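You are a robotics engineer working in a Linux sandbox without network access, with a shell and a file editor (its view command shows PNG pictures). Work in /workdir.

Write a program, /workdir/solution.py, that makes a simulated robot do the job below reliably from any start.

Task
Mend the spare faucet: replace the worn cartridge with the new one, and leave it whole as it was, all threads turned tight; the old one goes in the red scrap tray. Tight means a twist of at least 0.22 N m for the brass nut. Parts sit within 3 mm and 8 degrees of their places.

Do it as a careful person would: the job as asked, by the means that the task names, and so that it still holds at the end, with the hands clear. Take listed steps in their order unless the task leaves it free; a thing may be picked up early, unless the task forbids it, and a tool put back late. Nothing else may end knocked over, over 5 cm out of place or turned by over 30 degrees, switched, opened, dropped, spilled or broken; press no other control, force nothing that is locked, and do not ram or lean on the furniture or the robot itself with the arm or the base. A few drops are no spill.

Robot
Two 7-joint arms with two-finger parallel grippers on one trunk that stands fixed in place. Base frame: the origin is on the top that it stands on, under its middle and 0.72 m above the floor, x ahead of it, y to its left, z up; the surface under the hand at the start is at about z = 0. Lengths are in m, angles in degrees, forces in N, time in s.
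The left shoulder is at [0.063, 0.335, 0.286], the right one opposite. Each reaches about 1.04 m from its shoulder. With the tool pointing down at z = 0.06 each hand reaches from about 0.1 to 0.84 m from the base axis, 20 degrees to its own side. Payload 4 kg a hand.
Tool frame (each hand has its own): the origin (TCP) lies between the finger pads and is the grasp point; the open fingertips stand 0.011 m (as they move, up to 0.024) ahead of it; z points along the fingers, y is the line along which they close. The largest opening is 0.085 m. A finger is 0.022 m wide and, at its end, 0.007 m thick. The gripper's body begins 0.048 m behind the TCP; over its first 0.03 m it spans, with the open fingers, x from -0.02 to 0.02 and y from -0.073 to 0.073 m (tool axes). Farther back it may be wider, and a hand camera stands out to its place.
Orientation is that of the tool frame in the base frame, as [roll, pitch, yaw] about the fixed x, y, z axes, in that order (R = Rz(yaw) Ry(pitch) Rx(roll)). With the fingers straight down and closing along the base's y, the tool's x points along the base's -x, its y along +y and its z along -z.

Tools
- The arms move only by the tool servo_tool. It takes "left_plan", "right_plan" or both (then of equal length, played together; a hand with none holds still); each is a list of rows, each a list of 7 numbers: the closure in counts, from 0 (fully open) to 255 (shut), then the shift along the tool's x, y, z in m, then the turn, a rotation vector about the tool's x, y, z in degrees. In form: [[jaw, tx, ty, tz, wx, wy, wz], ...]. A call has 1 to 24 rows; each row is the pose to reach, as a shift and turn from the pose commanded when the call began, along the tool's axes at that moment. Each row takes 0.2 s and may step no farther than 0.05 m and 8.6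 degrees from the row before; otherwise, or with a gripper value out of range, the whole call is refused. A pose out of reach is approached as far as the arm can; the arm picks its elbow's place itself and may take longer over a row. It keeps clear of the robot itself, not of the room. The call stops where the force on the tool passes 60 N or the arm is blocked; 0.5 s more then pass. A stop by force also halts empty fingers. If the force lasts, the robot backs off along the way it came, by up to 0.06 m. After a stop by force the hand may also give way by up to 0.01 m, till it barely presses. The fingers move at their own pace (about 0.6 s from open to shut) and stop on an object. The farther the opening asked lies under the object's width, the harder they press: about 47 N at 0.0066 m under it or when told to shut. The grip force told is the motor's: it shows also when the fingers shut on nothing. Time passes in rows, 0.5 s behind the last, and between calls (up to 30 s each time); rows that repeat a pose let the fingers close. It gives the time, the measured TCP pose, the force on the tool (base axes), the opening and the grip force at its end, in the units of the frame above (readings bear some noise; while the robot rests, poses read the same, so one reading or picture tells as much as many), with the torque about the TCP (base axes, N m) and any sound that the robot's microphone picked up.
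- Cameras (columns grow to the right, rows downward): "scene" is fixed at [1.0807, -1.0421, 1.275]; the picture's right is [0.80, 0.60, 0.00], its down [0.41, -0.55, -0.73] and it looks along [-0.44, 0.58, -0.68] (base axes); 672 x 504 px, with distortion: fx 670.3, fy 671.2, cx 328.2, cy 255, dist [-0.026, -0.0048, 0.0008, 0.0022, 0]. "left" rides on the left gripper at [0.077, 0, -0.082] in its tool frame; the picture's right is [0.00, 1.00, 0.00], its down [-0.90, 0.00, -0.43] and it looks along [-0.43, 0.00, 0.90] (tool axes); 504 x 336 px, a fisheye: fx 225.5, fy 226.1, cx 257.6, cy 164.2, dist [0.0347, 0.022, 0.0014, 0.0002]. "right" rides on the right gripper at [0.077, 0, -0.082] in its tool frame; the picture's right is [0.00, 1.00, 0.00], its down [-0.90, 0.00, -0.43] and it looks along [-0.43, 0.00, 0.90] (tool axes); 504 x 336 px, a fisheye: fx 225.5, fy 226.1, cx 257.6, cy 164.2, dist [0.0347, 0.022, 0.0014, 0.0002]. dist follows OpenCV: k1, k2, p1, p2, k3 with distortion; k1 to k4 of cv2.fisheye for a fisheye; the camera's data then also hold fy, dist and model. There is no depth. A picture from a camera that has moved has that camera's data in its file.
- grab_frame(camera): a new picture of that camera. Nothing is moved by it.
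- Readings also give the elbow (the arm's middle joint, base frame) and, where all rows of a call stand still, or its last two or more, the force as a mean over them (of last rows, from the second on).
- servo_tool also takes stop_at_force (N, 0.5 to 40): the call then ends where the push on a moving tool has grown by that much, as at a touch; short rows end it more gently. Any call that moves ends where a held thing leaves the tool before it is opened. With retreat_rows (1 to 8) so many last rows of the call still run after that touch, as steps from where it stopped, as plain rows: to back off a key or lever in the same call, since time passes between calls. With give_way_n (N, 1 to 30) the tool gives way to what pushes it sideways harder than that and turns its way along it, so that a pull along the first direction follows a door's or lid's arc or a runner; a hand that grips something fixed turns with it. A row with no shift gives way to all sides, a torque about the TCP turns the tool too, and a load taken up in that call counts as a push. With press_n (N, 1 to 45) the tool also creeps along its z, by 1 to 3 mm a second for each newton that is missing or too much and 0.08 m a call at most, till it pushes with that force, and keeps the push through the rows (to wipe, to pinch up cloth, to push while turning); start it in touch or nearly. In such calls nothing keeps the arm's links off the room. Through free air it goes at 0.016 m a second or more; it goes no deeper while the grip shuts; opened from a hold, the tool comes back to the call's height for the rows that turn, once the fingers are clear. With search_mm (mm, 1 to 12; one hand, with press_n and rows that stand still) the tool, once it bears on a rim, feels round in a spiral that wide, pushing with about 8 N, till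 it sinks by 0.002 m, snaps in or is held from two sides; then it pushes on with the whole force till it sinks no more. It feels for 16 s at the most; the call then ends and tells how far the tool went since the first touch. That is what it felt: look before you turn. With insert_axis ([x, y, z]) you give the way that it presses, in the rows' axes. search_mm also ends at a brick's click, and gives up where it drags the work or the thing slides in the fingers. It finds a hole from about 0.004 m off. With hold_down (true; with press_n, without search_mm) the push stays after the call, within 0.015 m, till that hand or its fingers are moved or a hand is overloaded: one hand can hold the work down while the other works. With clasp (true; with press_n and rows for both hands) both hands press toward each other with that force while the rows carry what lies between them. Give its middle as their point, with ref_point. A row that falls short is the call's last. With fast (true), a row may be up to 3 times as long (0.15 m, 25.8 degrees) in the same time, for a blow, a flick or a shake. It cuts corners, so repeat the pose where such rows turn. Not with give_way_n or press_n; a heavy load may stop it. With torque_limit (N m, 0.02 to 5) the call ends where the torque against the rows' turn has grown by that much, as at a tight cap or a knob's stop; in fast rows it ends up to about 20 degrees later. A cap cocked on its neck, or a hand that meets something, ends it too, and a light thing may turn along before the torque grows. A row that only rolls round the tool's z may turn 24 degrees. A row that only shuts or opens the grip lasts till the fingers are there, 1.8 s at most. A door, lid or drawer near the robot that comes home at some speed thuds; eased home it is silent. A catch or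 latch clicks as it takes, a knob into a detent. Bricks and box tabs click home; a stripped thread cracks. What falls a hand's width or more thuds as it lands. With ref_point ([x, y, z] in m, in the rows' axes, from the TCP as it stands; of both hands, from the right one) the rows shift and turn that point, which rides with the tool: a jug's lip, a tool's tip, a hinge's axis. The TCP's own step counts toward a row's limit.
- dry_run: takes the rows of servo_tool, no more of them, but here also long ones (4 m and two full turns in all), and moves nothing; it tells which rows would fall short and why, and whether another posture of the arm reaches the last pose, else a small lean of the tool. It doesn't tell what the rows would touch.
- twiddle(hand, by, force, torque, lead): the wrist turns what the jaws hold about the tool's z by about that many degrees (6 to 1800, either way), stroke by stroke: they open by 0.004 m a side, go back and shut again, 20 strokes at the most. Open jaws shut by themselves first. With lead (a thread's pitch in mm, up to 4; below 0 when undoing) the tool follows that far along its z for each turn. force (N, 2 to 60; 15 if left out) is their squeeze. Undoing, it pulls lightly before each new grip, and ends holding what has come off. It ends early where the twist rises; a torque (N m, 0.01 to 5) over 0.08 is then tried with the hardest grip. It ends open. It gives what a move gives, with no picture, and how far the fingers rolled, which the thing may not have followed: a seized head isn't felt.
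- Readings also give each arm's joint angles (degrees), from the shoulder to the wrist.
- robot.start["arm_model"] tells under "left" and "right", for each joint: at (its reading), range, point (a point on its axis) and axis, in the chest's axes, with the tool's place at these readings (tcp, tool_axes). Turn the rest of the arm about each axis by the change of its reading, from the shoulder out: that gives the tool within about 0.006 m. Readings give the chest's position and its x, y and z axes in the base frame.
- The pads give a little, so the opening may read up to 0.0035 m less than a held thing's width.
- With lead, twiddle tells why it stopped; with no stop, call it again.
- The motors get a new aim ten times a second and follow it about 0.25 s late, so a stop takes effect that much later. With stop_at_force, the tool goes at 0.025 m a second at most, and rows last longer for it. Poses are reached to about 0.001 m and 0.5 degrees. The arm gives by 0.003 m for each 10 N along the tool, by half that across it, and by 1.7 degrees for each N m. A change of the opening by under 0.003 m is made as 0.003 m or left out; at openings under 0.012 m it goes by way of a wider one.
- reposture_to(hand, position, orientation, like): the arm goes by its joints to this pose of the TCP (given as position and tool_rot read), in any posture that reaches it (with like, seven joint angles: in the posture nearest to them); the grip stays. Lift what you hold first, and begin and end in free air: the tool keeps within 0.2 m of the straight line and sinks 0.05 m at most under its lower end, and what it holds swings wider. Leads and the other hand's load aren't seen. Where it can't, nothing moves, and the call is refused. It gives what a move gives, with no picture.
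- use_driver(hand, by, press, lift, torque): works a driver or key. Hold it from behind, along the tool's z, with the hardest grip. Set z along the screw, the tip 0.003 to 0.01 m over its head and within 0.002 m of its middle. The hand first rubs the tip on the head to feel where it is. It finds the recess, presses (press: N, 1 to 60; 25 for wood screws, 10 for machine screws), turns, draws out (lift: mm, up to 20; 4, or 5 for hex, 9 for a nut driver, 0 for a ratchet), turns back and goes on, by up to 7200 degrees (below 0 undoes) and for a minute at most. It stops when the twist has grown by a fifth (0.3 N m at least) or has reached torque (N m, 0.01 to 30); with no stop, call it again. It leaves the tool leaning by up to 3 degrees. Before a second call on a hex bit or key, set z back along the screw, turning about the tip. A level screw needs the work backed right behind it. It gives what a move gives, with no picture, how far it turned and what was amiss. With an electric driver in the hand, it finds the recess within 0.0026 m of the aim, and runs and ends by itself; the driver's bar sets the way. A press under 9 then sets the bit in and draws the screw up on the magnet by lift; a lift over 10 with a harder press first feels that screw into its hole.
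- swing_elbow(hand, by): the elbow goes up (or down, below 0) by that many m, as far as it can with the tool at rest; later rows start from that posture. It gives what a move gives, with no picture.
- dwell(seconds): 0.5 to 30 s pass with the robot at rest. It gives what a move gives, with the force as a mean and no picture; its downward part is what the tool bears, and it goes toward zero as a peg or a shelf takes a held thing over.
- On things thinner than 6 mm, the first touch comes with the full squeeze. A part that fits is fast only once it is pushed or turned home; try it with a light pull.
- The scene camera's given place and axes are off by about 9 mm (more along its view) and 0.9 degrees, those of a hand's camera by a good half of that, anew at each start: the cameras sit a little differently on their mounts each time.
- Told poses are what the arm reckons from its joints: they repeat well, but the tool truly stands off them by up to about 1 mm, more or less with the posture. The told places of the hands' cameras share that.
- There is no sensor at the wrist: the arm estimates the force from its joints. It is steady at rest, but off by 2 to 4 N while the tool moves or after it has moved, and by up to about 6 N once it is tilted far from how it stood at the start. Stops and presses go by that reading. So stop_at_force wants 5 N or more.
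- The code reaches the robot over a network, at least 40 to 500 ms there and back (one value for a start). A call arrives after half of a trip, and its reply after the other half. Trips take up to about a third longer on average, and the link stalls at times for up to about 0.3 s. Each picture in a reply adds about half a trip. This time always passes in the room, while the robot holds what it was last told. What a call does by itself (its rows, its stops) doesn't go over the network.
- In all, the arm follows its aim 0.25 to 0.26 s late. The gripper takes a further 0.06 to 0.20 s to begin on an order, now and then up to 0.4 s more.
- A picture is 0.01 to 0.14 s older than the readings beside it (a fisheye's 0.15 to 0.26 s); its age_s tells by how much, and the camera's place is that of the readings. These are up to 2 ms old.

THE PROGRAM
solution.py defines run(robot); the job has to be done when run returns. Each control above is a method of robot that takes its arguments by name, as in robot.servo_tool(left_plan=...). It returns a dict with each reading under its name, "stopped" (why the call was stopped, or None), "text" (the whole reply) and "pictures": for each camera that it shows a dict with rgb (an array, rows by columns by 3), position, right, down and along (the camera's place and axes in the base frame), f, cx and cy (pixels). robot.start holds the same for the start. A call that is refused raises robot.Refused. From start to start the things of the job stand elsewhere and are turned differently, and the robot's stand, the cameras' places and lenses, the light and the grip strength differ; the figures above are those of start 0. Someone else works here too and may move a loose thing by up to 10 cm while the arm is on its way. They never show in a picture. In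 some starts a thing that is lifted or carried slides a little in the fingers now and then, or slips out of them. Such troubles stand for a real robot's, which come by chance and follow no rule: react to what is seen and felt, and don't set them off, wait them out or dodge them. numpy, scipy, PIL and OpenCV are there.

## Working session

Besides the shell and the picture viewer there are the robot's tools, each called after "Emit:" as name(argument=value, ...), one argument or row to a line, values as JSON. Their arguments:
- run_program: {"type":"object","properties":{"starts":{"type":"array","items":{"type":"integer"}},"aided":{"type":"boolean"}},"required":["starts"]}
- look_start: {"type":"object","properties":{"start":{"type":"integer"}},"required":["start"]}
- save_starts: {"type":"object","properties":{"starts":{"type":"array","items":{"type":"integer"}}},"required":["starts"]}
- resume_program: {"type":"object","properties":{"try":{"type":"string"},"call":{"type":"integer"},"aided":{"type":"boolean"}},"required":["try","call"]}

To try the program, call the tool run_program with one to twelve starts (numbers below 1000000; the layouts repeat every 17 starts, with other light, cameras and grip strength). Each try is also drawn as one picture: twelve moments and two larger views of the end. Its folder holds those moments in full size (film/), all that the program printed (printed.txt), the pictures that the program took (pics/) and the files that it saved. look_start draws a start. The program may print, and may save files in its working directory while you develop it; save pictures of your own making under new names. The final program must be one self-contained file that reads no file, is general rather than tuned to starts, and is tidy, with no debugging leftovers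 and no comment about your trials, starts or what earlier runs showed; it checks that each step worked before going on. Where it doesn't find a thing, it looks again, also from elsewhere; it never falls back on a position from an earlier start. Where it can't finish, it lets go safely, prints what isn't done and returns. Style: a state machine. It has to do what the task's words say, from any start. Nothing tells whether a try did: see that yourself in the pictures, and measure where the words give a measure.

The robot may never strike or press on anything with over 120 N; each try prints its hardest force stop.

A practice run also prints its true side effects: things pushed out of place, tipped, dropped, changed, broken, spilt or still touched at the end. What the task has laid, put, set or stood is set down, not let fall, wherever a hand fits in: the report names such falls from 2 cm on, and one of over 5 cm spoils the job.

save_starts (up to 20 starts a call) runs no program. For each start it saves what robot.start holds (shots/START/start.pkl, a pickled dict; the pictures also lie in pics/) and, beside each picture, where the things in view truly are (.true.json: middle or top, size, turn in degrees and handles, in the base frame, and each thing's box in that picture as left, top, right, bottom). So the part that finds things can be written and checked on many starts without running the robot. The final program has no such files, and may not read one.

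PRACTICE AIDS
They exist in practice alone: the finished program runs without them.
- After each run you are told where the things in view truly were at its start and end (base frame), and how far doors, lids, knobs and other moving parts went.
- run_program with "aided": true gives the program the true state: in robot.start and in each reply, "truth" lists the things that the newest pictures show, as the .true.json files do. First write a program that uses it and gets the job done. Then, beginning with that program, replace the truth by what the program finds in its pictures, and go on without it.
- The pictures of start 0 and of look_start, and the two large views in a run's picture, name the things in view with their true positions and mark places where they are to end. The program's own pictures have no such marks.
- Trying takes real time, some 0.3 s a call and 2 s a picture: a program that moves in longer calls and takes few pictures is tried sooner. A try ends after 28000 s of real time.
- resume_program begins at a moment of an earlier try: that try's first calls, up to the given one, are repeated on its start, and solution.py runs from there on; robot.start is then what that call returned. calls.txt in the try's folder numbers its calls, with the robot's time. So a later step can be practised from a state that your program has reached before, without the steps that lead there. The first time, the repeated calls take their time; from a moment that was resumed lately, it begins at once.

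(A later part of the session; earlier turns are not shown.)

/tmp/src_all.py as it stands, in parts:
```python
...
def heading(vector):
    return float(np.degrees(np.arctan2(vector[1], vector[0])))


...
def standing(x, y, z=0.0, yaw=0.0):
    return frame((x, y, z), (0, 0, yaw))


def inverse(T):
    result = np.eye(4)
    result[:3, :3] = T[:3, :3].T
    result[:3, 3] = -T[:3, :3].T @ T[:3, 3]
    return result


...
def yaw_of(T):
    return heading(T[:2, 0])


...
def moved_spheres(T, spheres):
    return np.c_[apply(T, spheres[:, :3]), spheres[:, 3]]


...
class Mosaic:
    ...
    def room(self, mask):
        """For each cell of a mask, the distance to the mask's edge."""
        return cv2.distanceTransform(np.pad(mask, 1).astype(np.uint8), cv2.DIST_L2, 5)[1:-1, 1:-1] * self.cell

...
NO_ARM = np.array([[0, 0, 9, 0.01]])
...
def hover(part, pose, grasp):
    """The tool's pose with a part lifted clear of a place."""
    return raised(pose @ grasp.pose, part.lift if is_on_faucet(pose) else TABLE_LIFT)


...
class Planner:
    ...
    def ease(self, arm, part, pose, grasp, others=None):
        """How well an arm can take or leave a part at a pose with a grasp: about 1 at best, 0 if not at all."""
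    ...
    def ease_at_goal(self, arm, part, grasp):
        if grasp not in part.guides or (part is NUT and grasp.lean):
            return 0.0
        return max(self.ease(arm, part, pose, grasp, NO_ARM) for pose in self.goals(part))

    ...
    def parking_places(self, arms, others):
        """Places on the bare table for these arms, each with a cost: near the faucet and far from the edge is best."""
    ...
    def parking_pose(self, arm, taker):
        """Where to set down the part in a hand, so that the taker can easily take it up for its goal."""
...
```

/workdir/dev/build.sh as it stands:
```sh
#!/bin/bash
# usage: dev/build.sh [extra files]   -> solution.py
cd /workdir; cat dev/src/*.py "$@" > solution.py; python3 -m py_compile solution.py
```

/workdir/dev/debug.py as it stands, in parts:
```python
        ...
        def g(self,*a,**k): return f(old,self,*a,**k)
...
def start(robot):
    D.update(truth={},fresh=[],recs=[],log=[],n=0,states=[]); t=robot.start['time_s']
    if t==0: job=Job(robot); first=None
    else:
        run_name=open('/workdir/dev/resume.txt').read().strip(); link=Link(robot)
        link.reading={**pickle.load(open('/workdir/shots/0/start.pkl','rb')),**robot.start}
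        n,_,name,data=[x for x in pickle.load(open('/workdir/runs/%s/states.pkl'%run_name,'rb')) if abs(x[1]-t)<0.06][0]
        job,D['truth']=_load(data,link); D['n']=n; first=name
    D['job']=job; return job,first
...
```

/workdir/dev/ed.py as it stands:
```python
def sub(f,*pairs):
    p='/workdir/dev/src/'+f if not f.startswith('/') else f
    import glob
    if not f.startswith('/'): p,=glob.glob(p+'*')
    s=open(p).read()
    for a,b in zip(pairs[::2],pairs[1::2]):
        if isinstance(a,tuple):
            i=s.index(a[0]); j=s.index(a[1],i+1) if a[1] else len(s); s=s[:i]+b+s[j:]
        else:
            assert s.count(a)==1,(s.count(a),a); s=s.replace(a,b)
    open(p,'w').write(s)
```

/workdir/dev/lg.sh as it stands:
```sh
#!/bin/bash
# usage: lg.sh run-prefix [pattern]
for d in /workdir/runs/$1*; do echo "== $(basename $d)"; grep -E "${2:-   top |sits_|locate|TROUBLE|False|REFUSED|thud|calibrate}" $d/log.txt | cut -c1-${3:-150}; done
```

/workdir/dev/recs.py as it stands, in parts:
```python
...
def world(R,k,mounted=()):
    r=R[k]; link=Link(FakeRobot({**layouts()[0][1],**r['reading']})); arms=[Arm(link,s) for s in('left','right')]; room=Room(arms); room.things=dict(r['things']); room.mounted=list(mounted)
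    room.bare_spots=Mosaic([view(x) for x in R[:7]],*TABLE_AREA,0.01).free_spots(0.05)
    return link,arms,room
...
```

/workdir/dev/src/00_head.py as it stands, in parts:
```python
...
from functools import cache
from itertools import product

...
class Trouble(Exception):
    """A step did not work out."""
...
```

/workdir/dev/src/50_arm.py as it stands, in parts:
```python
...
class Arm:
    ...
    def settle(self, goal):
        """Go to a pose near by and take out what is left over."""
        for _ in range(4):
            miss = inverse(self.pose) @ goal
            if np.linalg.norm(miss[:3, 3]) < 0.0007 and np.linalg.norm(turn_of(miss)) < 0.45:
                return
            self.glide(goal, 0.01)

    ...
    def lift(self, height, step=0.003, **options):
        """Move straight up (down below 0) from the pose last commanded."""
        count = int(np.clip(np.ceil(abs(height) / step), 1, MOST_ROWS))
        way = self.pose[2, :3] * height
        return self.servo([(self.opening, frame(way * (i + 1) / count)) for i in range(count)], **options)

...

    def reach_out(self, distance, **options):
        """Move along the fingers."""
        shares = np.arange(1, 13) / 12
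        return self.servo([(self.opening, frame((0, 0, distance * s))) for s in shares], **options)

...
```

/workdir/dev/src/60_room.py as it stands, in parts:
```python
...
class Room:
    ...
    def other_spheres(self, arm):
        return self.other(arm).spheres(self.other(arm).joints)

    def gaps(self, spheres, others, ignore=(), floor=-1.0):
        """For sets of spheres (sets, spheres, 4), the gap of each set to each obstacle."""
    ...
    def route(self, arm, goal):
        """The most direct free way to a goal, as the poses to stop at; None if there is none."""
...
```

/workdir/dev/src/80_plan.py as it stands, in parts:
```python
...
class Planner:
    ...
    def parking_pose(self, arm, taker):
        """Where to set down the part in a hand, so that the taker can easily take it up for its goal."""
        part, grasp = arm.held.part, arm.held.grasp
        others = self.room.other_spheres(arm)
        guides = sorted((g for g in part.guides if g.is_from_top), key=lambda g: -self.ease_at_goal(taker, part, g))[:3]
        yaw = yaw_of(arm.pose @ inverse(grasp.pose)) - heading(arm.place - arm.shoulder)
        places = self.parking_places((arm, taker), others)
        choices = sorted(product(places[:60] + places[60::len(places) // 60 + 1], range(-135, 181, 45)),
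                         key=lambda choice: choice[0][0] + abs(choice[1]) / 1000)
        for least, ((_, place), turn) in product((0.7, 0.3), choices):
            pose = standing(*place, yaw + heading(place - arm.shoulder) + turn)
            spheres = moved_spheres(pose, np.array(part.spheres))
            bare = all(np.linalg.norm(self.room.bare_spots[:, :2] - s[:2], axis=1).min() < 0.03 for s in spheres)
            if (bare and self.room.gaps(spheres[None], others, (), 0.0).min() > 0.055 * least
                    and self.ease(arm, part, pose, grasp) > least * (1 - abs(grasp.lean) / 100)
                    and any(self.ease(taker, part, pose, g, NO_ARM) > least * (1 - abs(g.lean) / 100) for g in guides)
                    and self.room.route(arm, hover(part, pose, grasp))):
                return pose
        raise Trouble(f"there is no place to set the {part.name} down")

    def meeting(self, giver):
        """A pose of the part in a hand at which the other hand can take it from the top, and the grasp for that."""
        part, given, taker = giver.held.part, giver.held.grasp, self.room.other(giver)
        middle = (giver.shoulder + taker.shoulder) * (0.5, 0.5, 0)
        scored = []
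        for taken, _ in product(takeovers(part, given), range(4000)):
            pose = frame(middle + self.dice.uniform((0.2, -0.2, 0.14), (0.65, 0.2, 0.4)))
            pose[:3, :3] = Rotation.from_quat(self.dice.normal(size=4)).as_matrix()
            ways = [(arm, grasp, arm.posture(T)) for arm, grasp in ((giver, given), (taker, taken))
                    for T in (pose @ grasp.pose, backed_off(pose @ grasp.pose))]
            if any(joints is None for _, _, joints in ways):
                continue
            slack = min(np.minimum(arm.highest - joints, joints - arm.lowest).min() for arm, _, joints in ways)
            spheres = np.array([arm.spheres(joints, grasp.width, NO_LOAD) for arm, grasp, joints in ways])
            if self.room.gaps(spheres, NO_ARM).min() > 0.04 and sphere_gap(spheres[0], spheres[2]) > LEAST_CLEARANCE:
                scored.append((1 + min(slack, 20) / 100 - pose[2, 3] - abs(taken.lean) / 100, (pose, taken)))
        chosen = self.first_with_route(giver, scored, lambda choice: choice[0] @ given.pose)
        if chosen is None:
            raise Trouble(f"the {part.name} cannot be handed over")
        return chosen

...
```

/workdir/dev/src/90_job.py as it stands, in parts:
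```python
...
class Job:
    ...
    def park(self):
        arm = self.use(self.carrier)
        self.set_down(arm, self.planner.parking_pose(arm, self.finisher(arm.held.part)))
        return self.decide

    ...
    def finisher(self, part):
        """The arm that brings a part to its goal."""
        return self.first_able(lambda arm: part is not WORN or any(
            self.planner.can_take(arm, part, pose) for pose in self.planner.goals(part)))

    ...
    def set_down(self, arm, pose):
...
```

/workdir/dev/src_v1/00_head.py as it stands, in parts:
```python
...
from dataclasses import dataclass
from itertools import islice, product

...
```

Emit:
run_program(
  starts=[153,161],
  aided=true,
)

```text
start 153: the program ran to its end; ended at 1190 s after 499 calls; force stops 0; side effects: none; picture: runs/040_start153/film.png
truly, at the start (base frame, m): spare faucet body middle [0.559, -0.135, 0.066], turned -25.0 degrees; new cartridge middle [0.165, -0.122, 0.045], turned 6.0 degrees; chrome dome middle [0.576, -0.098, 0.143], turned -25.0 degrees; chrome handle middle [0.561, -0.13, 0.173], turned -25.0 degrees; fct scrap top [0.343, -0.167, 0.004], turned 87.0 degrees; faucet leaflet middle [0.364, 0.235, 0.133], turned -20.0 degrees; red scrap tray middle [0.343, -0.167, 0.018], turned 87.0 degrees
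truly, at the end (base frame, m): spare faucet body middle [0.561, -0.133, 0.066], turned -26.0 degrees; new cartridge middle [0.579, -0.098, 0.129], turned -26.0 degrees; chrome dome middle [0.578, -0.097, 0.143], turned -28.0 degrees; chrome handle middle [0.561, -0.128, 0.173], turned -29.0 degrees; worn cartridge middle [0.339, -0.158, 0.045], turned 84.0 degrees; fct scrap top [0.343, -0.167, 0.004], turned 87.0 degrees; pine drawer box middle [0.58, 0.77, 0.179], turned 0.0 degrees
truly, parts that move: first nail slides from 0 (shut) to 17 (open) mm: 0 at the start, 0 to 0 on the way, 0 at the end
The faucet is mended.
t 1190 calls 499 cpu 20 worker right troubles 0

start 161: the program ran to its end; ended at 1433 s after 561 calls; force stops 0; side effects: none; picture: runs/040_start161/film.png
truly, at the start (base frame, m): spare faucet body middle [0.617, -0.032, 0.066], turned 6.0 degrees; new cartridge middle [0.204, -0.12, 0.045], turned -2.0 degrees; chrome dome middle [0.613, 0.008, 0.143], turned 6.0 degrees; chrome handle middle [0.617, -0.027, 0.173], turned 6.0 degrees; fct scrap top [0.338, -0.174, 0.004], turned -91.0 degrees; faucet leaflet middle [0.484, 0.227, 0.133], turned -3.0 degrees; red scrap tray middle [0.338, -0.174, 0.018], turned -91.0 degrees; white spares tray middle [0.202, -0.12, 0.006], turned -2.0 degrees
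truly, at the end (base frame, m): spare faucet body middle [0.617, -0.03, 0.066], turned 6.0 degrees; chrome dome middle [0.613, 0.01, 0.143], turned 2.0 degrees; chrome handle middle [0.616, -0.026, 0.173], turned 6.0 degrees; worn cartridge middle [0.34, -0.17, 0.045], turned 90.0 degrees; fct scrap top [0.338, -0.174, 0.004], turned -91.0 degrees
truly, parts that move: first nail slides from 0 (shut) to 17 (open) mm: 0 at the start, 0 to 0 on the way, 0 at the end
park: there is no place to set the handle down
park: there is no place to set the nut down
screw_on: the left arm does not get down
The faucet is mended.
t 1432 calls 560 cpu 105 worker left troubles 3
```

```bash
cd /workdir && dev/lg.sh 040_start161 '^ *[0-9.]+ [A-Z]|TROUBLE|   top |sits_|locate|REFUSED|thud|calibrate|False' 150
```

```text
== 040_start161
   0.0 SURVEY n 0 cpu 0
  86.8   calibrate right True err[-0.7 -0.2 0.0|0.3] ag 0.08 0.10 0.11 0.12 0.73 0.73 0.76 0.75
 115.9   calibrate left True err[-0.3 0.1 0.0|0.1] ag 0.18 0.10 0.08 0.17 0.76 0.75 0.76 0.78
 115.9 HOLD_BOARD n 31 cpu 5
 149.2 TAKE_OFF n 42 cpu 5
 157.4   top handle 0.206 was 0.0000
 159.3 PULL_OFF n 48 cpu 5
 202.1 PARK n 68 cpu 6
 202.1   TROUBLE there is no place to set the handle down
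 202.1 RECOVER n 68 cpu 17
 216.7 RELEASE_BOARD n 70 cpu 17
 229.5 PARK n 74 cpu 17
 231.6   REFUSED [0.415 0.032 0.17 ] [180.  32. 161.] [ 51.  18.   0. 126.  64.  18.  89.] from [  27.   23.    0.  110.  -39.   22. -119.] reposture_
 261.4 HOLD_BOARD n 86 cpu 17
 293.7 TAKE_OFF n 98 cpu 18
 302.2   top dome 0.1775 was 0.0000
 304.5 PULL_OFF n 103 cpu 18
 331.1 PARK n 116 cpu 18
 348.5 TAKE_OFF n 124 cpu 18
 364.0   top nut 0.169 was 0.0000
 366.5 UNSCREW n 130 cpu 19
 527.2 PULL_OFF n 210 cpu 19
 548.1 PARK n 220 cpu 19
 548.1   TROUBLE there is no place to set the nut down
 548.1 RECOVER n 220 cpu 89
 581.3 RELEASE_BOARD n 222 cpu 89
 594.0 PARK n 226 cpu 89
 610.7 HOLD_BOARD n 234 cpu 89
 643.0 TAKE_OFF n 246 cpu 90
 650.4   top worn cartridge 0.1934 was 0.0000
 652.4 PULL_OFF n 251 cpu 90
 698.4 RELEASE_BOARD n 275 cpu 91
 711.4 DELIVER n 279 cpu 91
 711.4 SCRAP n 279 cpu 91
 731.2 LOOK_AGAIN n 288 cpu 91
 764.6   locate faucet 4 err[0.5 0.6 0.0|-0.3] at [0.613, 0.009, 0.0] tilt 0 sc 0.78 0.78 rec 39 cpu 1
 764.6 FETCH n 296 cpu 92
 798.0   locate new cartridge 4 err[-0.5 0.0 0.8|2.1] at [0.202, -0.12, 0.005] tilt 0 sc 0.49 0.49 0.11 rec 43 cpu 1
 816.3 DELIVER n 311 cpu 93
 819.7   sits_well new cartridge True err[0.4 -0.9 0.9|0.4] ag 0.57 0.41 0.26 0.20 lean 0 az 0 rec 45
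 819.7 PUSH_IN n 314 cpu 94
 844.2 CHECK_SEAT n 324 cpu 94
 855.1   top new cartridge 0.1934 was 0.1934
 857.2 FETCH n 330 cpu 94
 887.1   locate nut 4 err[0.5 -0.0 0.0|-121.0] at [0.311, 0.01, 0.0] tilt 0 sc 0.72 0.72 0.62 0.18 rec 51 cpu 1
 909.6 DELIVER n 349 cpu 95
 916.2   sits_well nut True err[-0.0 -0.4 -0.5|-120.1] ag 0.67 0.24 0.24 0.24 lean 0 az 30 rec 53
 916.2 SCREW_ON n 354 cpu 96
 928.2   TROUBLE the left arm does not get down
 928.2 RECOVER n 359 cpu 96
 937.9 DELIVER n 365 cpu 96
 939.2   sits_well nut True err[0.5 -1.0 -0.9|-125.9] ag 0.65 0.25 0.24 0.22 lean 0 az 30 rec 55
 939.2 SCREW_ON n 368 cpu 96
 957.8 TIGHTEN n 374 cpu 96
1079.3 CHECK_SEAT n 430 cpu 96
1091.2   top nut 0.169 was 0.1690
1093.7 FETCH n 436 cpu 97
1122.3   locate dome 4 err[0.1 0.4 0.0|2.3] at [0.47, -0.14, 0.0] tilt 0 sc 0.73 0.73 0.38 0.35 rec 62 cpu 1
1143.3 DELIVER n 452 cpu 98
1148.2   sits_well dome True err[-0.3 -0.4 -0.3|2.6] ag 0.75 0.34 0.34 0.27 lean 0 az 30 rec 64
1148.2 PUSH_IN n 456 cpu 98
1166.9 CHECK_SEAT n 464 cpu 98
1180.0   top dome 0.1772 was 0.1775
1182.3 FETCH n 470 cpu 98
1214.4   locate handle 4 err[0.1 0.0 0.0|0.2] at [0.42, 0.03, 0.0] tilt 0 sc 0.73 0.73 0.39 0.34 0.28 rec 70 cpu 2
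1246.0 DELIVER n 493 cpu 100
1251.1   sits_well handle False err[-0.2 0.8 0.1|1.0] ag 0.72 0.78 0.31 0.42 lean 0 az -75 rec 72
1251.1 PARK n 497 cpu 101
1269.4 FETCH n 506 cpu 101
1294.6   locate handle 4 err[-0.2 0.9 0.0|-0.7] at [0.45, 0.04, 0.0] tilt 0 sc 0.70 0.70 0.33 0.28 0.28 rec 78 cpu 2
1312.2 DELIVER n 521 cpu 103
1317.1   sits_well handle True err[0.8 1.2 -0.4|-0.5] ag 0.57 0.34 0.32 0.14 lean 0 az 75 rec 80
1317.1 PUSH_IN n 525 cpu 103
1342.1 CHECK_SEAT n 536 cpu 103
1355.4   top handle 0.2062 was 0.2060
1357.3 CHECK_RESULT n 542 cpu 104
1385.8   locate red tray 4 err[0.3 0.6 0.0|179.6] at [0.339, -0.174, 0.0] tilt 0 sc 0.72 0.71 rec 86 cpu 0
1419.8   locate worn cartridge 4 err[0.1 -0.8 -3.0|-3.2] at [0.341, -0.171, 0.001] tilt 0 sc 0.56 0.52 0.20 rec 90 cpu 1
1419.8 FINISH n 559 cpu 105
```

View /workdir/runs/040_start161/film.png

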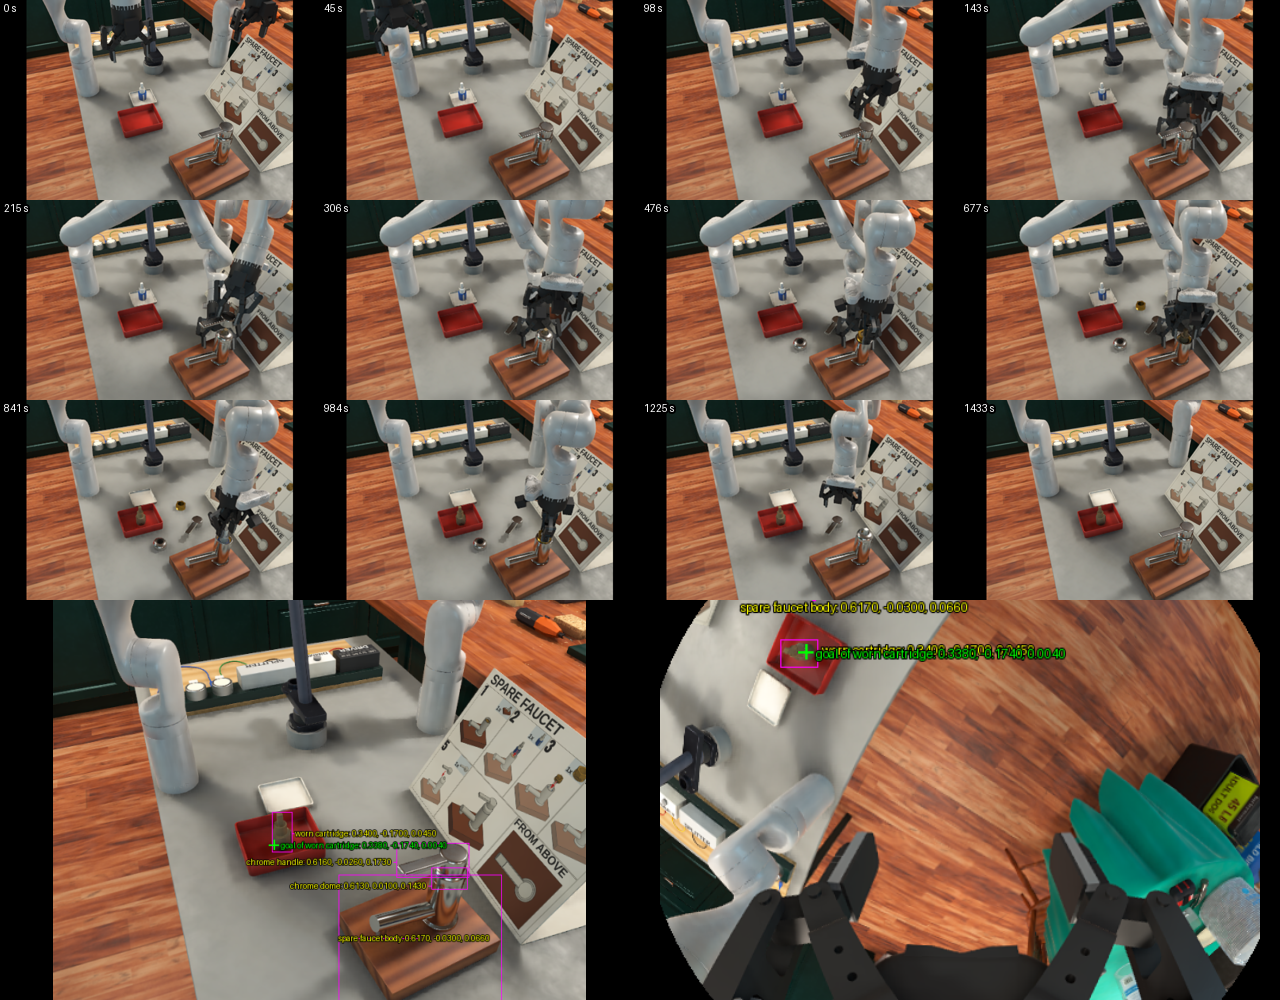

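```bash
cd /workdir && grep -n -A16 'SCREW_ON n 354' runs/040_start161/log.txt | cut -c1-190; grep -A75 'TIGHTEN n 374' runs/040_start161/log.txt | tail -32 | cut -c1-190; dev/lg.sh 040_start153 'TROUBLE|   top |sits_|locate|REFUSED|thud|calibrate|False' 150
```

```text
371: 916.2 SCREW_ON n 354 cpu 96
372- 919.1      #355 servo l  [0.6135, 0.0096, 0.211] az 30.2 F [-1.0, 0.0, 0.0] Mz 0.03 w 0.0408  
373- 924.3      #356 servo l {'stop_at_force': 7} [0.6134, 0.0096, 0.1551] az 30.1 F [-2.0, 1.0, 6.0] Mz 0.0 w 0.0408  
374- 925.6      #357 servo l {'stop_at_force': 7} [0.6134, 0.0096, 0.1551] az 30.1 F [-4.0, 2.0, 11.0] Mz 0.01 w 0.0408  
375- 926.9      #358 servo l {'stop_at_force': 7} [0.6134, 0.0096, 0.155] az 30.1 F [-6.0, 4.0, 17.0] Mz 0.0 w 0.0408  
376- 928.2      #359 servo l {'stop_at_force': 7} [0.6135, 0.0096, 0.1543] az 30.1 F [-8.0, 5.0, 22.0] Mz -0.02 w 0.0408  
377- 928.2   TROUBLE the left arm does not get down
378- 928.2 RECOVER n 359 cpu 96
379- 931.4      #361 servo l  [0.6135, 0.0096, 0.1542] az 30.1 F [-8.0, 5.0, 22.0] Mz 0.0 w 0.0408  
380- 932.9      #362 servo l  [0.6136, 0.0096, 0.1543] az 30.1 F [-5.0, 3.0, 12.0] Mz 0.0 w 0.0408  
381- 934.1      #363 servo l  [0.6135, 0.0096, 0.1543] az 30.1 F [-4.0, 2.0, 8.0] Mz -0.02 w 0.0408  
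382- 935.2      #364 servo l  [0.6135, 0.0096, 0.1543] az 30.1 F [-2.0, 2.0, 4.0] Mz -0.03 w 0.0408  
383- 937.9      #365 servo l  [0.6137, 0.0098, 0.2207] az 30.1 F [-1.0, -0.0, -3.0] Mz -0.29 w 0.0408  
384- 937.9 DELIVER n 365 cpu 96
385- 939.2      #366 repos l  [0.6135, 0.01, 0.2189] az 30.1 F [-1.0, -1.0, -2.0] Mz -0.19 w 0.0403  
386- 939.2   confirm faucet True err[2.1 -0.5 0.0|-1.3] ag 0.81 rec 54
387- 939.2   sits_well nut True err[0.5 -1.0 -0.9|-125.9] ag 0.65 0.25 0.24 0.22 lean 0 az 30 rec 55
1054.7      #418 servo l  [0.6127, 0.0088, 0.1597] az -122.7 F [-0.0, -1.0, -0.0] Mz -0.22 w 0.0525  
1057.9      #419 servo l  [0.6132, 0.0091, 0.1595] az 0.5 F [-1.0, 0.0, 0.0] Mz 0.03 w 0.0525  
1059.5      #420 servo l  [0.613, 0.0098, 0.1593] az -2.9 F [1.0, -1.0, 0.0] Mz 0.04 w 0.0525  
1061.7      #421 servo l  [0.6131, 0.0098, 0.1594] az -2.9 F [2.0, -1.0, 1.0] Mz 0.07 w 0.0355  
1064.6      #422 servo l {'torque_limit': 0.55} [0.6117, 0.0091, 0.1587] az -122.5 F [-6.0, 0.0, -1.0] Mz 0.33 w 0.0355  
1066.1      #423 servo l  [0.6128, 0.0092, 0.1588] az -123.2 F [-2.0, 0.0, -1.0] Mz 0.01 w 0.0528  
1069.2      #424 servo l  [0.6127, 0.009, 0.1586] az 0.1 F [-0.0, 0.0, -2.0] Mz -0.01 w 0.0528  
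1070.9      #425 servo l  [0.6136, 0.0099, 0.1588] az -2.2 F [0.0, -0.0, -2.0] Mz -0.23 w 0.0528  
1072.5      #426 servo l  [0.6136, 0.0099, 0.1588] az -2.2 F [0.0, -0.0, -2.0] Mz -0.3 w 0.0355  
1073.7      #427 servo l {'torque_limit': 0.55} [0.6136, 0.0097, 0.1588] az -7.1 F [-0.0, 0.0, -1.0] Mz -0.82 w 0.0355  STOP in row 2 (left hand): the torque grew by the amount asked; the co
1075.2      #428 servo l {'torque_limit': 0.55} [0.6138, 0.0097, 0.1587] az -8.1 F [-1.0, -0.0, -1.0] Mz -0.22 w 0.0355  STOP in row 3 (left hand): the torque grew by the amount asked; the c
1076.6      #429 servo l  [0.6138, 0.0098, 0.1587] az -7.5 F [-2.0, 0.0, -2.0] Mz -0.08 w 0.0525  
1079.3      #430 servo l  [0.6138, 0.0098, 0.2251] az -7.5 F [0.0, 0.0, -2.0] Mz -0.15 w 0.0525  
1079.3 CHECK_SEAT n 430 cpu 96
1081.0      #431 servo l  [0.6138, 0.0098, 0.2248] az -7.5 F [-0.0, 1.0, -2.0] Mz -0.16 w 0.0851  
1083.3      #432 repos l  [0.6138, 0.0094, 0.2249] az -30.0 F [-1.0, -0.0, -2.0] Mz -0.16 w 0.0851  
1083.3   confirm faucet True err[0.4 -0.4 0.0|-0.3] ag 0.72 rec 57
1085.9      #434 servo l  [0.6138, 0.0094, 0.2249] az -29.9 F [-1.0, -0.0, -2.0] Mz -0.17 w 0.0288  
1091.2      #435 servo l {'stop_at_force': 7} [0.6131, 0.0093, 0.169] az -29.9 F [-1.0, 0.0, 1.0] Mz 0.12 w 0.0288  STOP in row 21 (left hand): the force on the tool changed by as much as wa
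1091.2   top nut 0.169 was 0.1690
1093.7      #436 servo l  [0.6132, 0.0098, 0.2246] az -29.9 F [0.0, -0.0, -3.0] Mz -0.15 w 0.0288  
1093.7 FETCH n 436 cpu 97
1095.8      #437 servo l  [0.6132, 0.0098, 0.2245] az -29.9 F [0.0, -0.0, -3.0] Mz -0.14 w 0.0851  
1103.7      #438 repos l  [0.4704, -0.1397, 0.0997] az 176.0 F [-2.0, 1.0, -1.0] Mz 0.1 w 0.0851  
1109.9      #440 repos l  [0.47, -0.14, 0.0997] az -93.7 F [-1.0, 1.0, -2.0] Mz 0.05 w 0.0851  
1116.1      #442 repos l  [0.4701, -0.14, 0.0999] az -3.9 F [-2.0, 0.0, -1.0] Mz -0.02 w 0.0851  
1122.3      #444 repos l  [0.4705, -0.14, 0.0997] az 86.2 F [-1.0, -1.0, -2.0] Mz 0.03 w 0.0851  
1122.3   locate dome 4 err[0.1 0.4 0.0|2.3] at [0.47, -0.14, 0.0] tilt 0 sc 0.73 0.73 0.38 0.35 rec 62 cpu 1
1130.2      #446 repos l  [0.4706, -0.14, 0.0923] az -24.4 F [-0.0, 0.0, -1.0] Mz -0.02 w 0.0851  
1130.2   confirm dome True err[0.1 0.4 0.0|2.3] ag 0.65 rec 62
1132.5      #448 servo l  [0.4706, -0.14, 0.0922] az -24.9 F [-0.0, 0.0, -1.0] Mz 0.03 w 0.0744  
1134.8      #449 servo l  [0.47, -0.1398, 0.062] az -24.4 F [-1.0, 0.0, -0.0] Mz 0.12 w 0.0744  
== 040_start153
  75.1   calibrate left True err[0.8 0.3 0.0|-0.5] ag 0.62 0.62 0.78 0.67 0.72 0.73 0.79 0.71
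 116.2   calibrate right True err[-0.4 1.0 0.0|-0.3] ag 0.69 0.67 0.71 0.69 0.73 0.74 0.77 0.77
 164.1   top handle 0.2065 was 0.0000
 232.0   top dome 0.1777 was 0.0000
 293.8   top nut 0.1698 was 0.0000
 519.1   top worn cartridge 0.1943 was 0.0000
 617.0   locate faucet 4 err[-0.3 0.4 0.0|-0.4] at [0.577, -0.097, 0.0] tilt 0 sc 0.74 0.74 rec 35 cpu 1
 648.1   locate new cartridge 4 err[-0.0 0.1 0.6|-0.8] at [0.164, -0.122, 0.005] tilt 0 sc 0.60 0.60 0.11 rec 39 cpu 1
 680.5   sits_well new cartridge True err[1.1 -0.6 0.3|-0.5] ag 0.67 0.46 0.42 0.47 lean 0 az 0 rec 41
 713.4   top new cartridge 0.1997 was 0.1943
 752.9   locate nut 4 err[-0.7 -0.8 0.0|-119.4] at [0.471, -0.29, 0.0] tilt 0 sc 0.73 0.73 0.61 0.22 rec 47 cpu 1
 774.8   sits_well nut True err[0.2 -1.1 1.2|-119.1] ag 0.62 0.21 0.26 0.26 lean 0 az 30 rec 49
 924.9   top nut 0.1697 was 0.1698
 955.1   locate dome 4 err[0.6 0.5 0.0|2.6] at [0.322, 0.0, 0.0] tilt 0 sc 0.68 0.67 0.40 0.34 rec 56 cpu 1
 983.8   sits_well dome True err[1.0 -0.4 0.0|2.5] ag 0.70 0.37 0.42 0.33 lean 0 az 0 rec 58
1020.3   top dome 0.1782 was 0.1777
1050.2   locate handle 4 err[0.4 1.1 0.0|-1.2] at [0.721, -0.18, 0.0] tilt 0 sc 0.77 0.76 0.39 0.32 0.31 rec 64 cpu 2
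1075.7   sits_well handle True err[0.2 1.9 -0.1|-0.3] ag 0.63 0.47 0.37 0.29 lean 0 az 75 rec 66
1108.7   top handle 0.2077 was 0.2065
1150.7   locate red tray 4 err[1.1 -0.4 0.0|-0.5] at [0.343, -0.166, 0.0] tilt 0 sc 0.67 0.67 rec 72 cpu 0
1184.0   locate worn cartridge 4 err[0.6 -0.8 -3.0|2.5] at [0.34, -0.159, 0.001] tilt 0 sc 0.51 0.48 0.19 rec 76 cpu 1
```

```bash
cd /workdir && python3 - <<'E'
import sys; sys.path.insert(0,'dev')
from ed import sub
sub('50_',("        for _ in range(4):\n            if self.height < lowest","    def reach_out"),'''        depth = self.height - lowest
        legs = int(np.ceil(depth / 0.07))
        is_stopped = any(self.lift(-depth / legs, stop_at_force=force)["stopped"] for _ in range(legs))
        return is_stopped or self.height > lowest + 0.0018

''')
sub('00_',"import product","import islice, product")
sub('80_',('''        """Where to set down the part in a hand''',"    def meeting"),'''        """Where to set down the part in a hand, so that the taker can easily take it up for its goal; or None."""
        part, grasp = arm.held.part, arm.held.grasp
        others = self.room.other_spheres(arm)
        guides = sorted((g for g in part.guides if g.is_from_top), key=lambda g: -self.ease_at_goal(taker, part, g))[:3]
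        yaw = yaw_of(arm.pose @ inverse(grasp.pose)) - heading(arm.place - arm.shoulder)
        places = self.parking_places((arm, taker), others)
        choices = sorted(product(places[:60] + places[60::len(places) // 60 + 1], range(-135, 181, 45)),
                         key=lambda choice: choice[0][0] + abs(choice[1]) / 1000)
        poses = [standing(*place, yaw + heading(place - arm.shoulder) + turn) for (_, place), turn in choices]

        def suits(pose, least):
            spheres = moved_spheres(pose, np.array(part.spheres))
            return (all(np.linalg.norm(self.room.bare_spots[:, :2] - s[:2], axis=1).min() < 0.03 for s in spheres)
                    and self.room.gaps(spheres[None], others, (), 0.0).min() > 0.055 * least
                    and self.ease(arm, part, pose, grasp) > least * (1 - abs(grasp.lean) / 100)
                    and any(self.ease(taker, part, pose, g, NO_ARM) > least * (1 - abs(g.lean) / 100) for g in guides))

        for least in (0.7, 0.3):
            for pose in islice((pose for pose in poses if suits(pose, least)), 0, 60, 3):
                if self.room.route(arm, hover(part, pose, grasp)):
                    return pose
        return None

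''')
sub('90_','''        self.set_down(arm, self.planner.parking_pose(arm, self.finisher(arm.held.part)))
''','''        pose = self.planner.parking_pose(arm, self.finisher(arm.held.part))
        if pose is None and self.hold is not None:
            return self.release_board
        if pose is None:
            raise Trouble(f"there is no place to set the {arm.held.part.name} down")
        self.set_down(arm, pose)
''')
E
sed -n '/^def world/,/^def diff/p' dev/recs.py >/dev/null
python3 - <<'E'
import sys; sys.path.insert(0,'/workdir/dev')
from ed import sub
sub('/workdir/dev/recs.py',"room.bare_spots=Mosaic","room.bare_spots,room.edge_distances=Mosaic")
E
cat dev/tools.py dev/lay.py; dev/build.sh dev/debug.py; grep -B2 -A14 'PUSH_IN' runs/040_start153/log.txt | head -24 | cut -c1-170
```

```text
import pickle,glob,json,numpy as np,cv2
from PIL import Image
from scipy.spatial.transform import Rotation
def cam(pic):
    T=np.eye(4); T[:3,:3]=np.c_[pic['right'],pic['down'],pic['along']]; T[:3,3]=pic['position']; return T
def proj(pic,P,T=None):
    T=cam(pic) if T is None else T
    c=(np.asarray(P,float)-T[:3,3])@T[:3,:3]; k=pic['dist']
    if pic['model']=='fisheye':
        r=np.hypot(c[...,0],c[...,1])+1e-12; th=np.arctan2(r,c[...,2]); t2=th*th
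        s=th*(1+t2*(k[0]+t2*(k[1]+t2*(k[2]+t2*k[3]))))/r; x,y=c[...,0]*s,c[...,1]*s
    else:
        x,y=c[...,0]/c[...,2],c[...,1]/c[...,2]; r2=x*x+y*y; s=1+r2*(k[0]+r2*k[1])
        x,y=x*s+2*k[2]*x*y+k[3]*(r2+2*x*x),y*s+k[2]*(r2+2*y*y)+2*k[3]*x*y
    return np.stack([pic['f']*x+pic['cx'],pic['fy']*y+pic['cy']],-1)
def canvas(pic,sc): return cv2.resize(np.ascontiguousarray(pic['rgb']),None,fx=sc,fy=sc,interpolation=cv2.INTER_CUBIC)
def px(uv,sc): return tuple(int(round((a+0.5)*sc-0.5)) for a in uv)
def spheres(im,pic,S,sc,col=(0,255,0)):
    for s in S:
        d=s[:3]-pic['position']; 
        if d@pic['along']<0.02: continue
        a=np.cross(d,[0.1,0.2,1]); a/=np.linalg.norm(a); b=np.cross(d,a); b/=np.linalg.norm(b)
        t=np.linspace(0,2*np.pi,24)[:,None]
        uv=proj(pic,s[:3]+s[3]*(np.cos(t)*a+np.sin(t)*b))
        cv2.polylines(im,[np.array([px(u,sc) for u in uv])],True,col,1)
def lines(im,pic,P,sc,col=(0,255,0)):
    P=np.array(P,float); Q=np.concatenate([np.linspace(a,b,12) for a,b in zip(P[:-1],P[1:])])
    cv2.polylines(im,[np.array([px(u,sc) for u in proj(pic,Q)])],False,col,1)
def sheet(ims,cols,out):
    H=max(i.shape[0] for i in ims); W=max(i.shape[1] for i in ims)
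    ims=[cv2.copyMakeBorder(i,0,H-i.shape[0],0,W-i.shape[1],0) for i in ims]
    while len(ims)%cols: ims.append(np.zeros_like(ims[0]))
    Image.fromarray(np.vstack([np.hstack(ims[i:i+cols]) for i in range(0,len(ims),cols)])).save(out)
def shot(s):
    d=pickle.load(open(f'/workdir/shots/{s}/start.pkl','rb')); tr={}
    for f in glob.glob(f'/workdir/shots/{s}/pics/*.true.json'):
        j=json.load(open(f))
        for t in (j if isinstance(j,list) else j['things']): tr[t['name']]=t
    return d,tr
import sys,glob,pickle,os
sys.path.insert(0,'/workdir/dev')
def source():
    g={}
    src=''.join(open(f).read() for f in sorted(glob.glob('/workdir/dev/src/*.py')))
    open('/tmp/src_all.py','w').write(src)
    import types
    m=types.ModuleType('src_all'); sys.modules['src_all']=m
    exec(compile(src,'/tmp/src_all.py','exec'),m.__dict__); return m.__dict__
globals().update({k:v for k,v in source().items() if not k.startswith('__')})
def things_from(tr):
    th={}
    t=tr['faucet leaflet']; th['leaflet']=standing(*t['centre'][:2],0,t['yaw'])
    t=tr['new cartridge']; th['new cartridge']=C=standing(*t['centre'][:2],t['foot_top_z'][0],t['yaw'])
    t=tr['spare faucet body']; th['faucet']=F=standing(*t['centre'][:2],0,t['yaw'])@frame((0,0.04,0)); th['handle']=raised(F,0.156)
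    t=tr.get('white spares tray'); th['white tray']=standing(*t['centre'][:2],0,t['yaw']) if t else raised(C,-0.004)
    t=tr['fct scrap']; th['red tray']=standing(*t['top'][:2],0,t['yaw'])
    return th
def layouts():
    f='/workdir/dev/layouts.pkl'
    if not os.path.exists(f):
        out={}
        for d in sorted(glob.glob('/workdir/runs/02[35]_start1*')):
            r=pickle.load(open(d+'/recs.pkl','rb')); out[int(d.split('start')[1])%17]=(r[-1]['truth'],r[0]['reading'])
        pickle.dump(out,open(f,'wb'))
    return dict(sorted(pickle.load(open(f,'rb')).items()))
class FakeRobot:
    def __init__(s,start): s.start=start
def setup(n):
    tr,rd=layouts()[n]; link=Link(FakeRobot(rd)); arms=[Arm(link,s) for s in('left','right')]; room=Room(arms); room.things=things_from(tr)
    return link,arms,room
def put(arm,T):
    arm.link.reading[arm.side+'_joint angles']=arm.posture(T)*JOINT_SIGNS[arm.side]
    arm.link.reading[arm.side+'_position']=T[:3,3].copy(); arm.link.reading[arm.side+'_tool_rot']=Rotation.from_matrix(T[:3,:3]).as_euler('xyz',degrees=True)
 680.5   confirm faucet True err[-0.3 0.4 0.0|-0.4] ag 0.73 rec 40
 680.5   sits_well new cartridge True err[1.1 -0.6 0.3|-0.5] ag 0.67 0.46 0.42 0.47 lean 0 az 0 rec 41
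 680.5 PUSH_IN n 289 cpu 12
 683.1      #290 servo r  [0.5765, -0.0974, 0.2291] az -25.4 F [-2.0, -1.0, -1.0] Mz -0.02 w 0.01  
 686.4      #291 servo r {'stop_at_force': 8} [0.5775, -0.0973, 0.2031] az -25.4 F [-2.0, -0.0, 1.0] Mz -0.01 w 0.01  STOP in row 12 (right hand): the force on the tool c
 689.2      #292 servo r {'press_n': 15} [0.5775, -0.097, 0.2029] az -25.4 F [-4.0, -3.0, 14.0] Mz 0.01 w 0.01  
 692.0      #293 servo r {'press_n': 22} [0.578, -0.0975, 0.1962] az -25.5 F [-7.0, -4.0, 21.0] Mz 0.0 w 0.01  
 694.8      #294 servo r {'press_n': 28} [0.5778, -0.0977, 0.1793] az -25.5 F [-6.0, -3.0, 20.0] Mz 0.09 w 0.01  
 696.2      #295 servo r  [0.5779, -0.0977, 0.1793] az -25.5 F [-5.0, -3.0, 12.0] Mz 0.05 w 0.01  
 697.4      #296 servo r  [0.5779, -0.0977, 0.1793] az -25.4 F [-4.0, -2.0, 7.0] Mz 0.04 w 0.01  
 698.4      #297 servo r  [0.5779, -0.0976, 0.1793] az -25.4 F [-2.0, -2.0, 4.0] Mz 0.15 w 0.01  
 700.2      #298 servo r  [0.5779, -0.0977, 0.1792] az -25.4 F [-2.0, -0.0, -0.0] Mz 0.08 w 0.034  
 702.6      #299 servo r  [0.5766, -0.0967, 0.2346] az -25.4 F [-3.0, -0.0, -2.0] Mz -0.09 w 0.034  
 702.6 CHECK_SEAT n 299 cpu 12
 704.2      #300 servo r  [0.5766, -0.0967, 0.2345] az -25.4 F [-3.0, -0.0, -2.0] Mz -0.09 w 0.0852  
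 707.9      #301 repos r  [0.5771, -0.0974, 0.2252] az 30.1 F [-1.0, -0.0, -1.0] Mz 0.02 w 0.0852  
 707.9   confirm faucet True err[-0.3 0.4 0.0|-0.4] ag 0.73 rec 42
--
 983.8   confirm faucet True err[-1.9 -0.1 0.0|0.6] ag 0.76 rec 57
 983.8   sits_well dome True err[1.0 -0.4 0.0|2.5] ag 0.70 0.37 0.42 0.33 lean 0 az 0 rec 58
 983.8 PUSH_IN n 421 cpu 16
 986.5      #422 servo r  [0.5762, -0.0969, 0.2064] az -25.5 F [-2.0, 1.0, -3.0] Mz -0.05 w 0.0496  
 988.1      #423 servo r  [0.5762, -0.0968, 0.2063] az -25.5 F [0.0, 2.0, -2.0] Mz -0.03 w 0.0496  
 989.7      #424 servo r  [0.5769, -0.0977, 0.2059] az -25.5 F [0.0, 1.0, -2.0] Mz 0.01 w 0.0496  
```

```bash
cd /workdir && for d in runs/03[3-8]* runs/040*; do [ -f $d/log.txt ] && grep -A8 'sits_well new' $d/log.txt | grep -E "stop_at_force|press_n" | head -4 | awk -v d=$(basename $d) 'BEGIN{printf "%s ", d} {match($0,/0\.[0-9]+\] az/); z=substr($0,RSTART,RLENGTH-4); match($0,/F \[[^]]*\]/); f=substr($0,RSTART,RLENGTH); gsub(/\.0/,"",f); printf "%s %s %s| ", z, f, ($0~/snap/?"snap":"")} END{print ""}'; done
```

```text
034_start138 
034_start142 
035_start136 
035_start138 0.2026 F [-1, -0, 2] | 0.1936 F [-1, -0, 11] | 0.1735 F [0, 1, 12] | 0.1735 F [-4, -2, 27] | 
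035_start142 0.1987 F [1, 2, -6] | 0.1887 F [-1, -1, 11] | 0.174 F [-3, -2, 22] | 0.174 F [-4, -3, 28] | 
035_start143 
036_start136 
038_start136 
038_start141 
038_start144 
038_start145 
040_start153 0.2031 F [-2, -0, 1] | 0.2029 F [-4, -3, 14] | 0.1962 F [-7, -4, 21] | 0.1793 F [-6, -3, 20] | 
040_start161 0.1964 F [-2, -0, 0] | 0.1801 F [-3, 0, 8] | 0.1736 F [-5, 2, 21] | 0.1735 F [-8, 2, 28] | 
```

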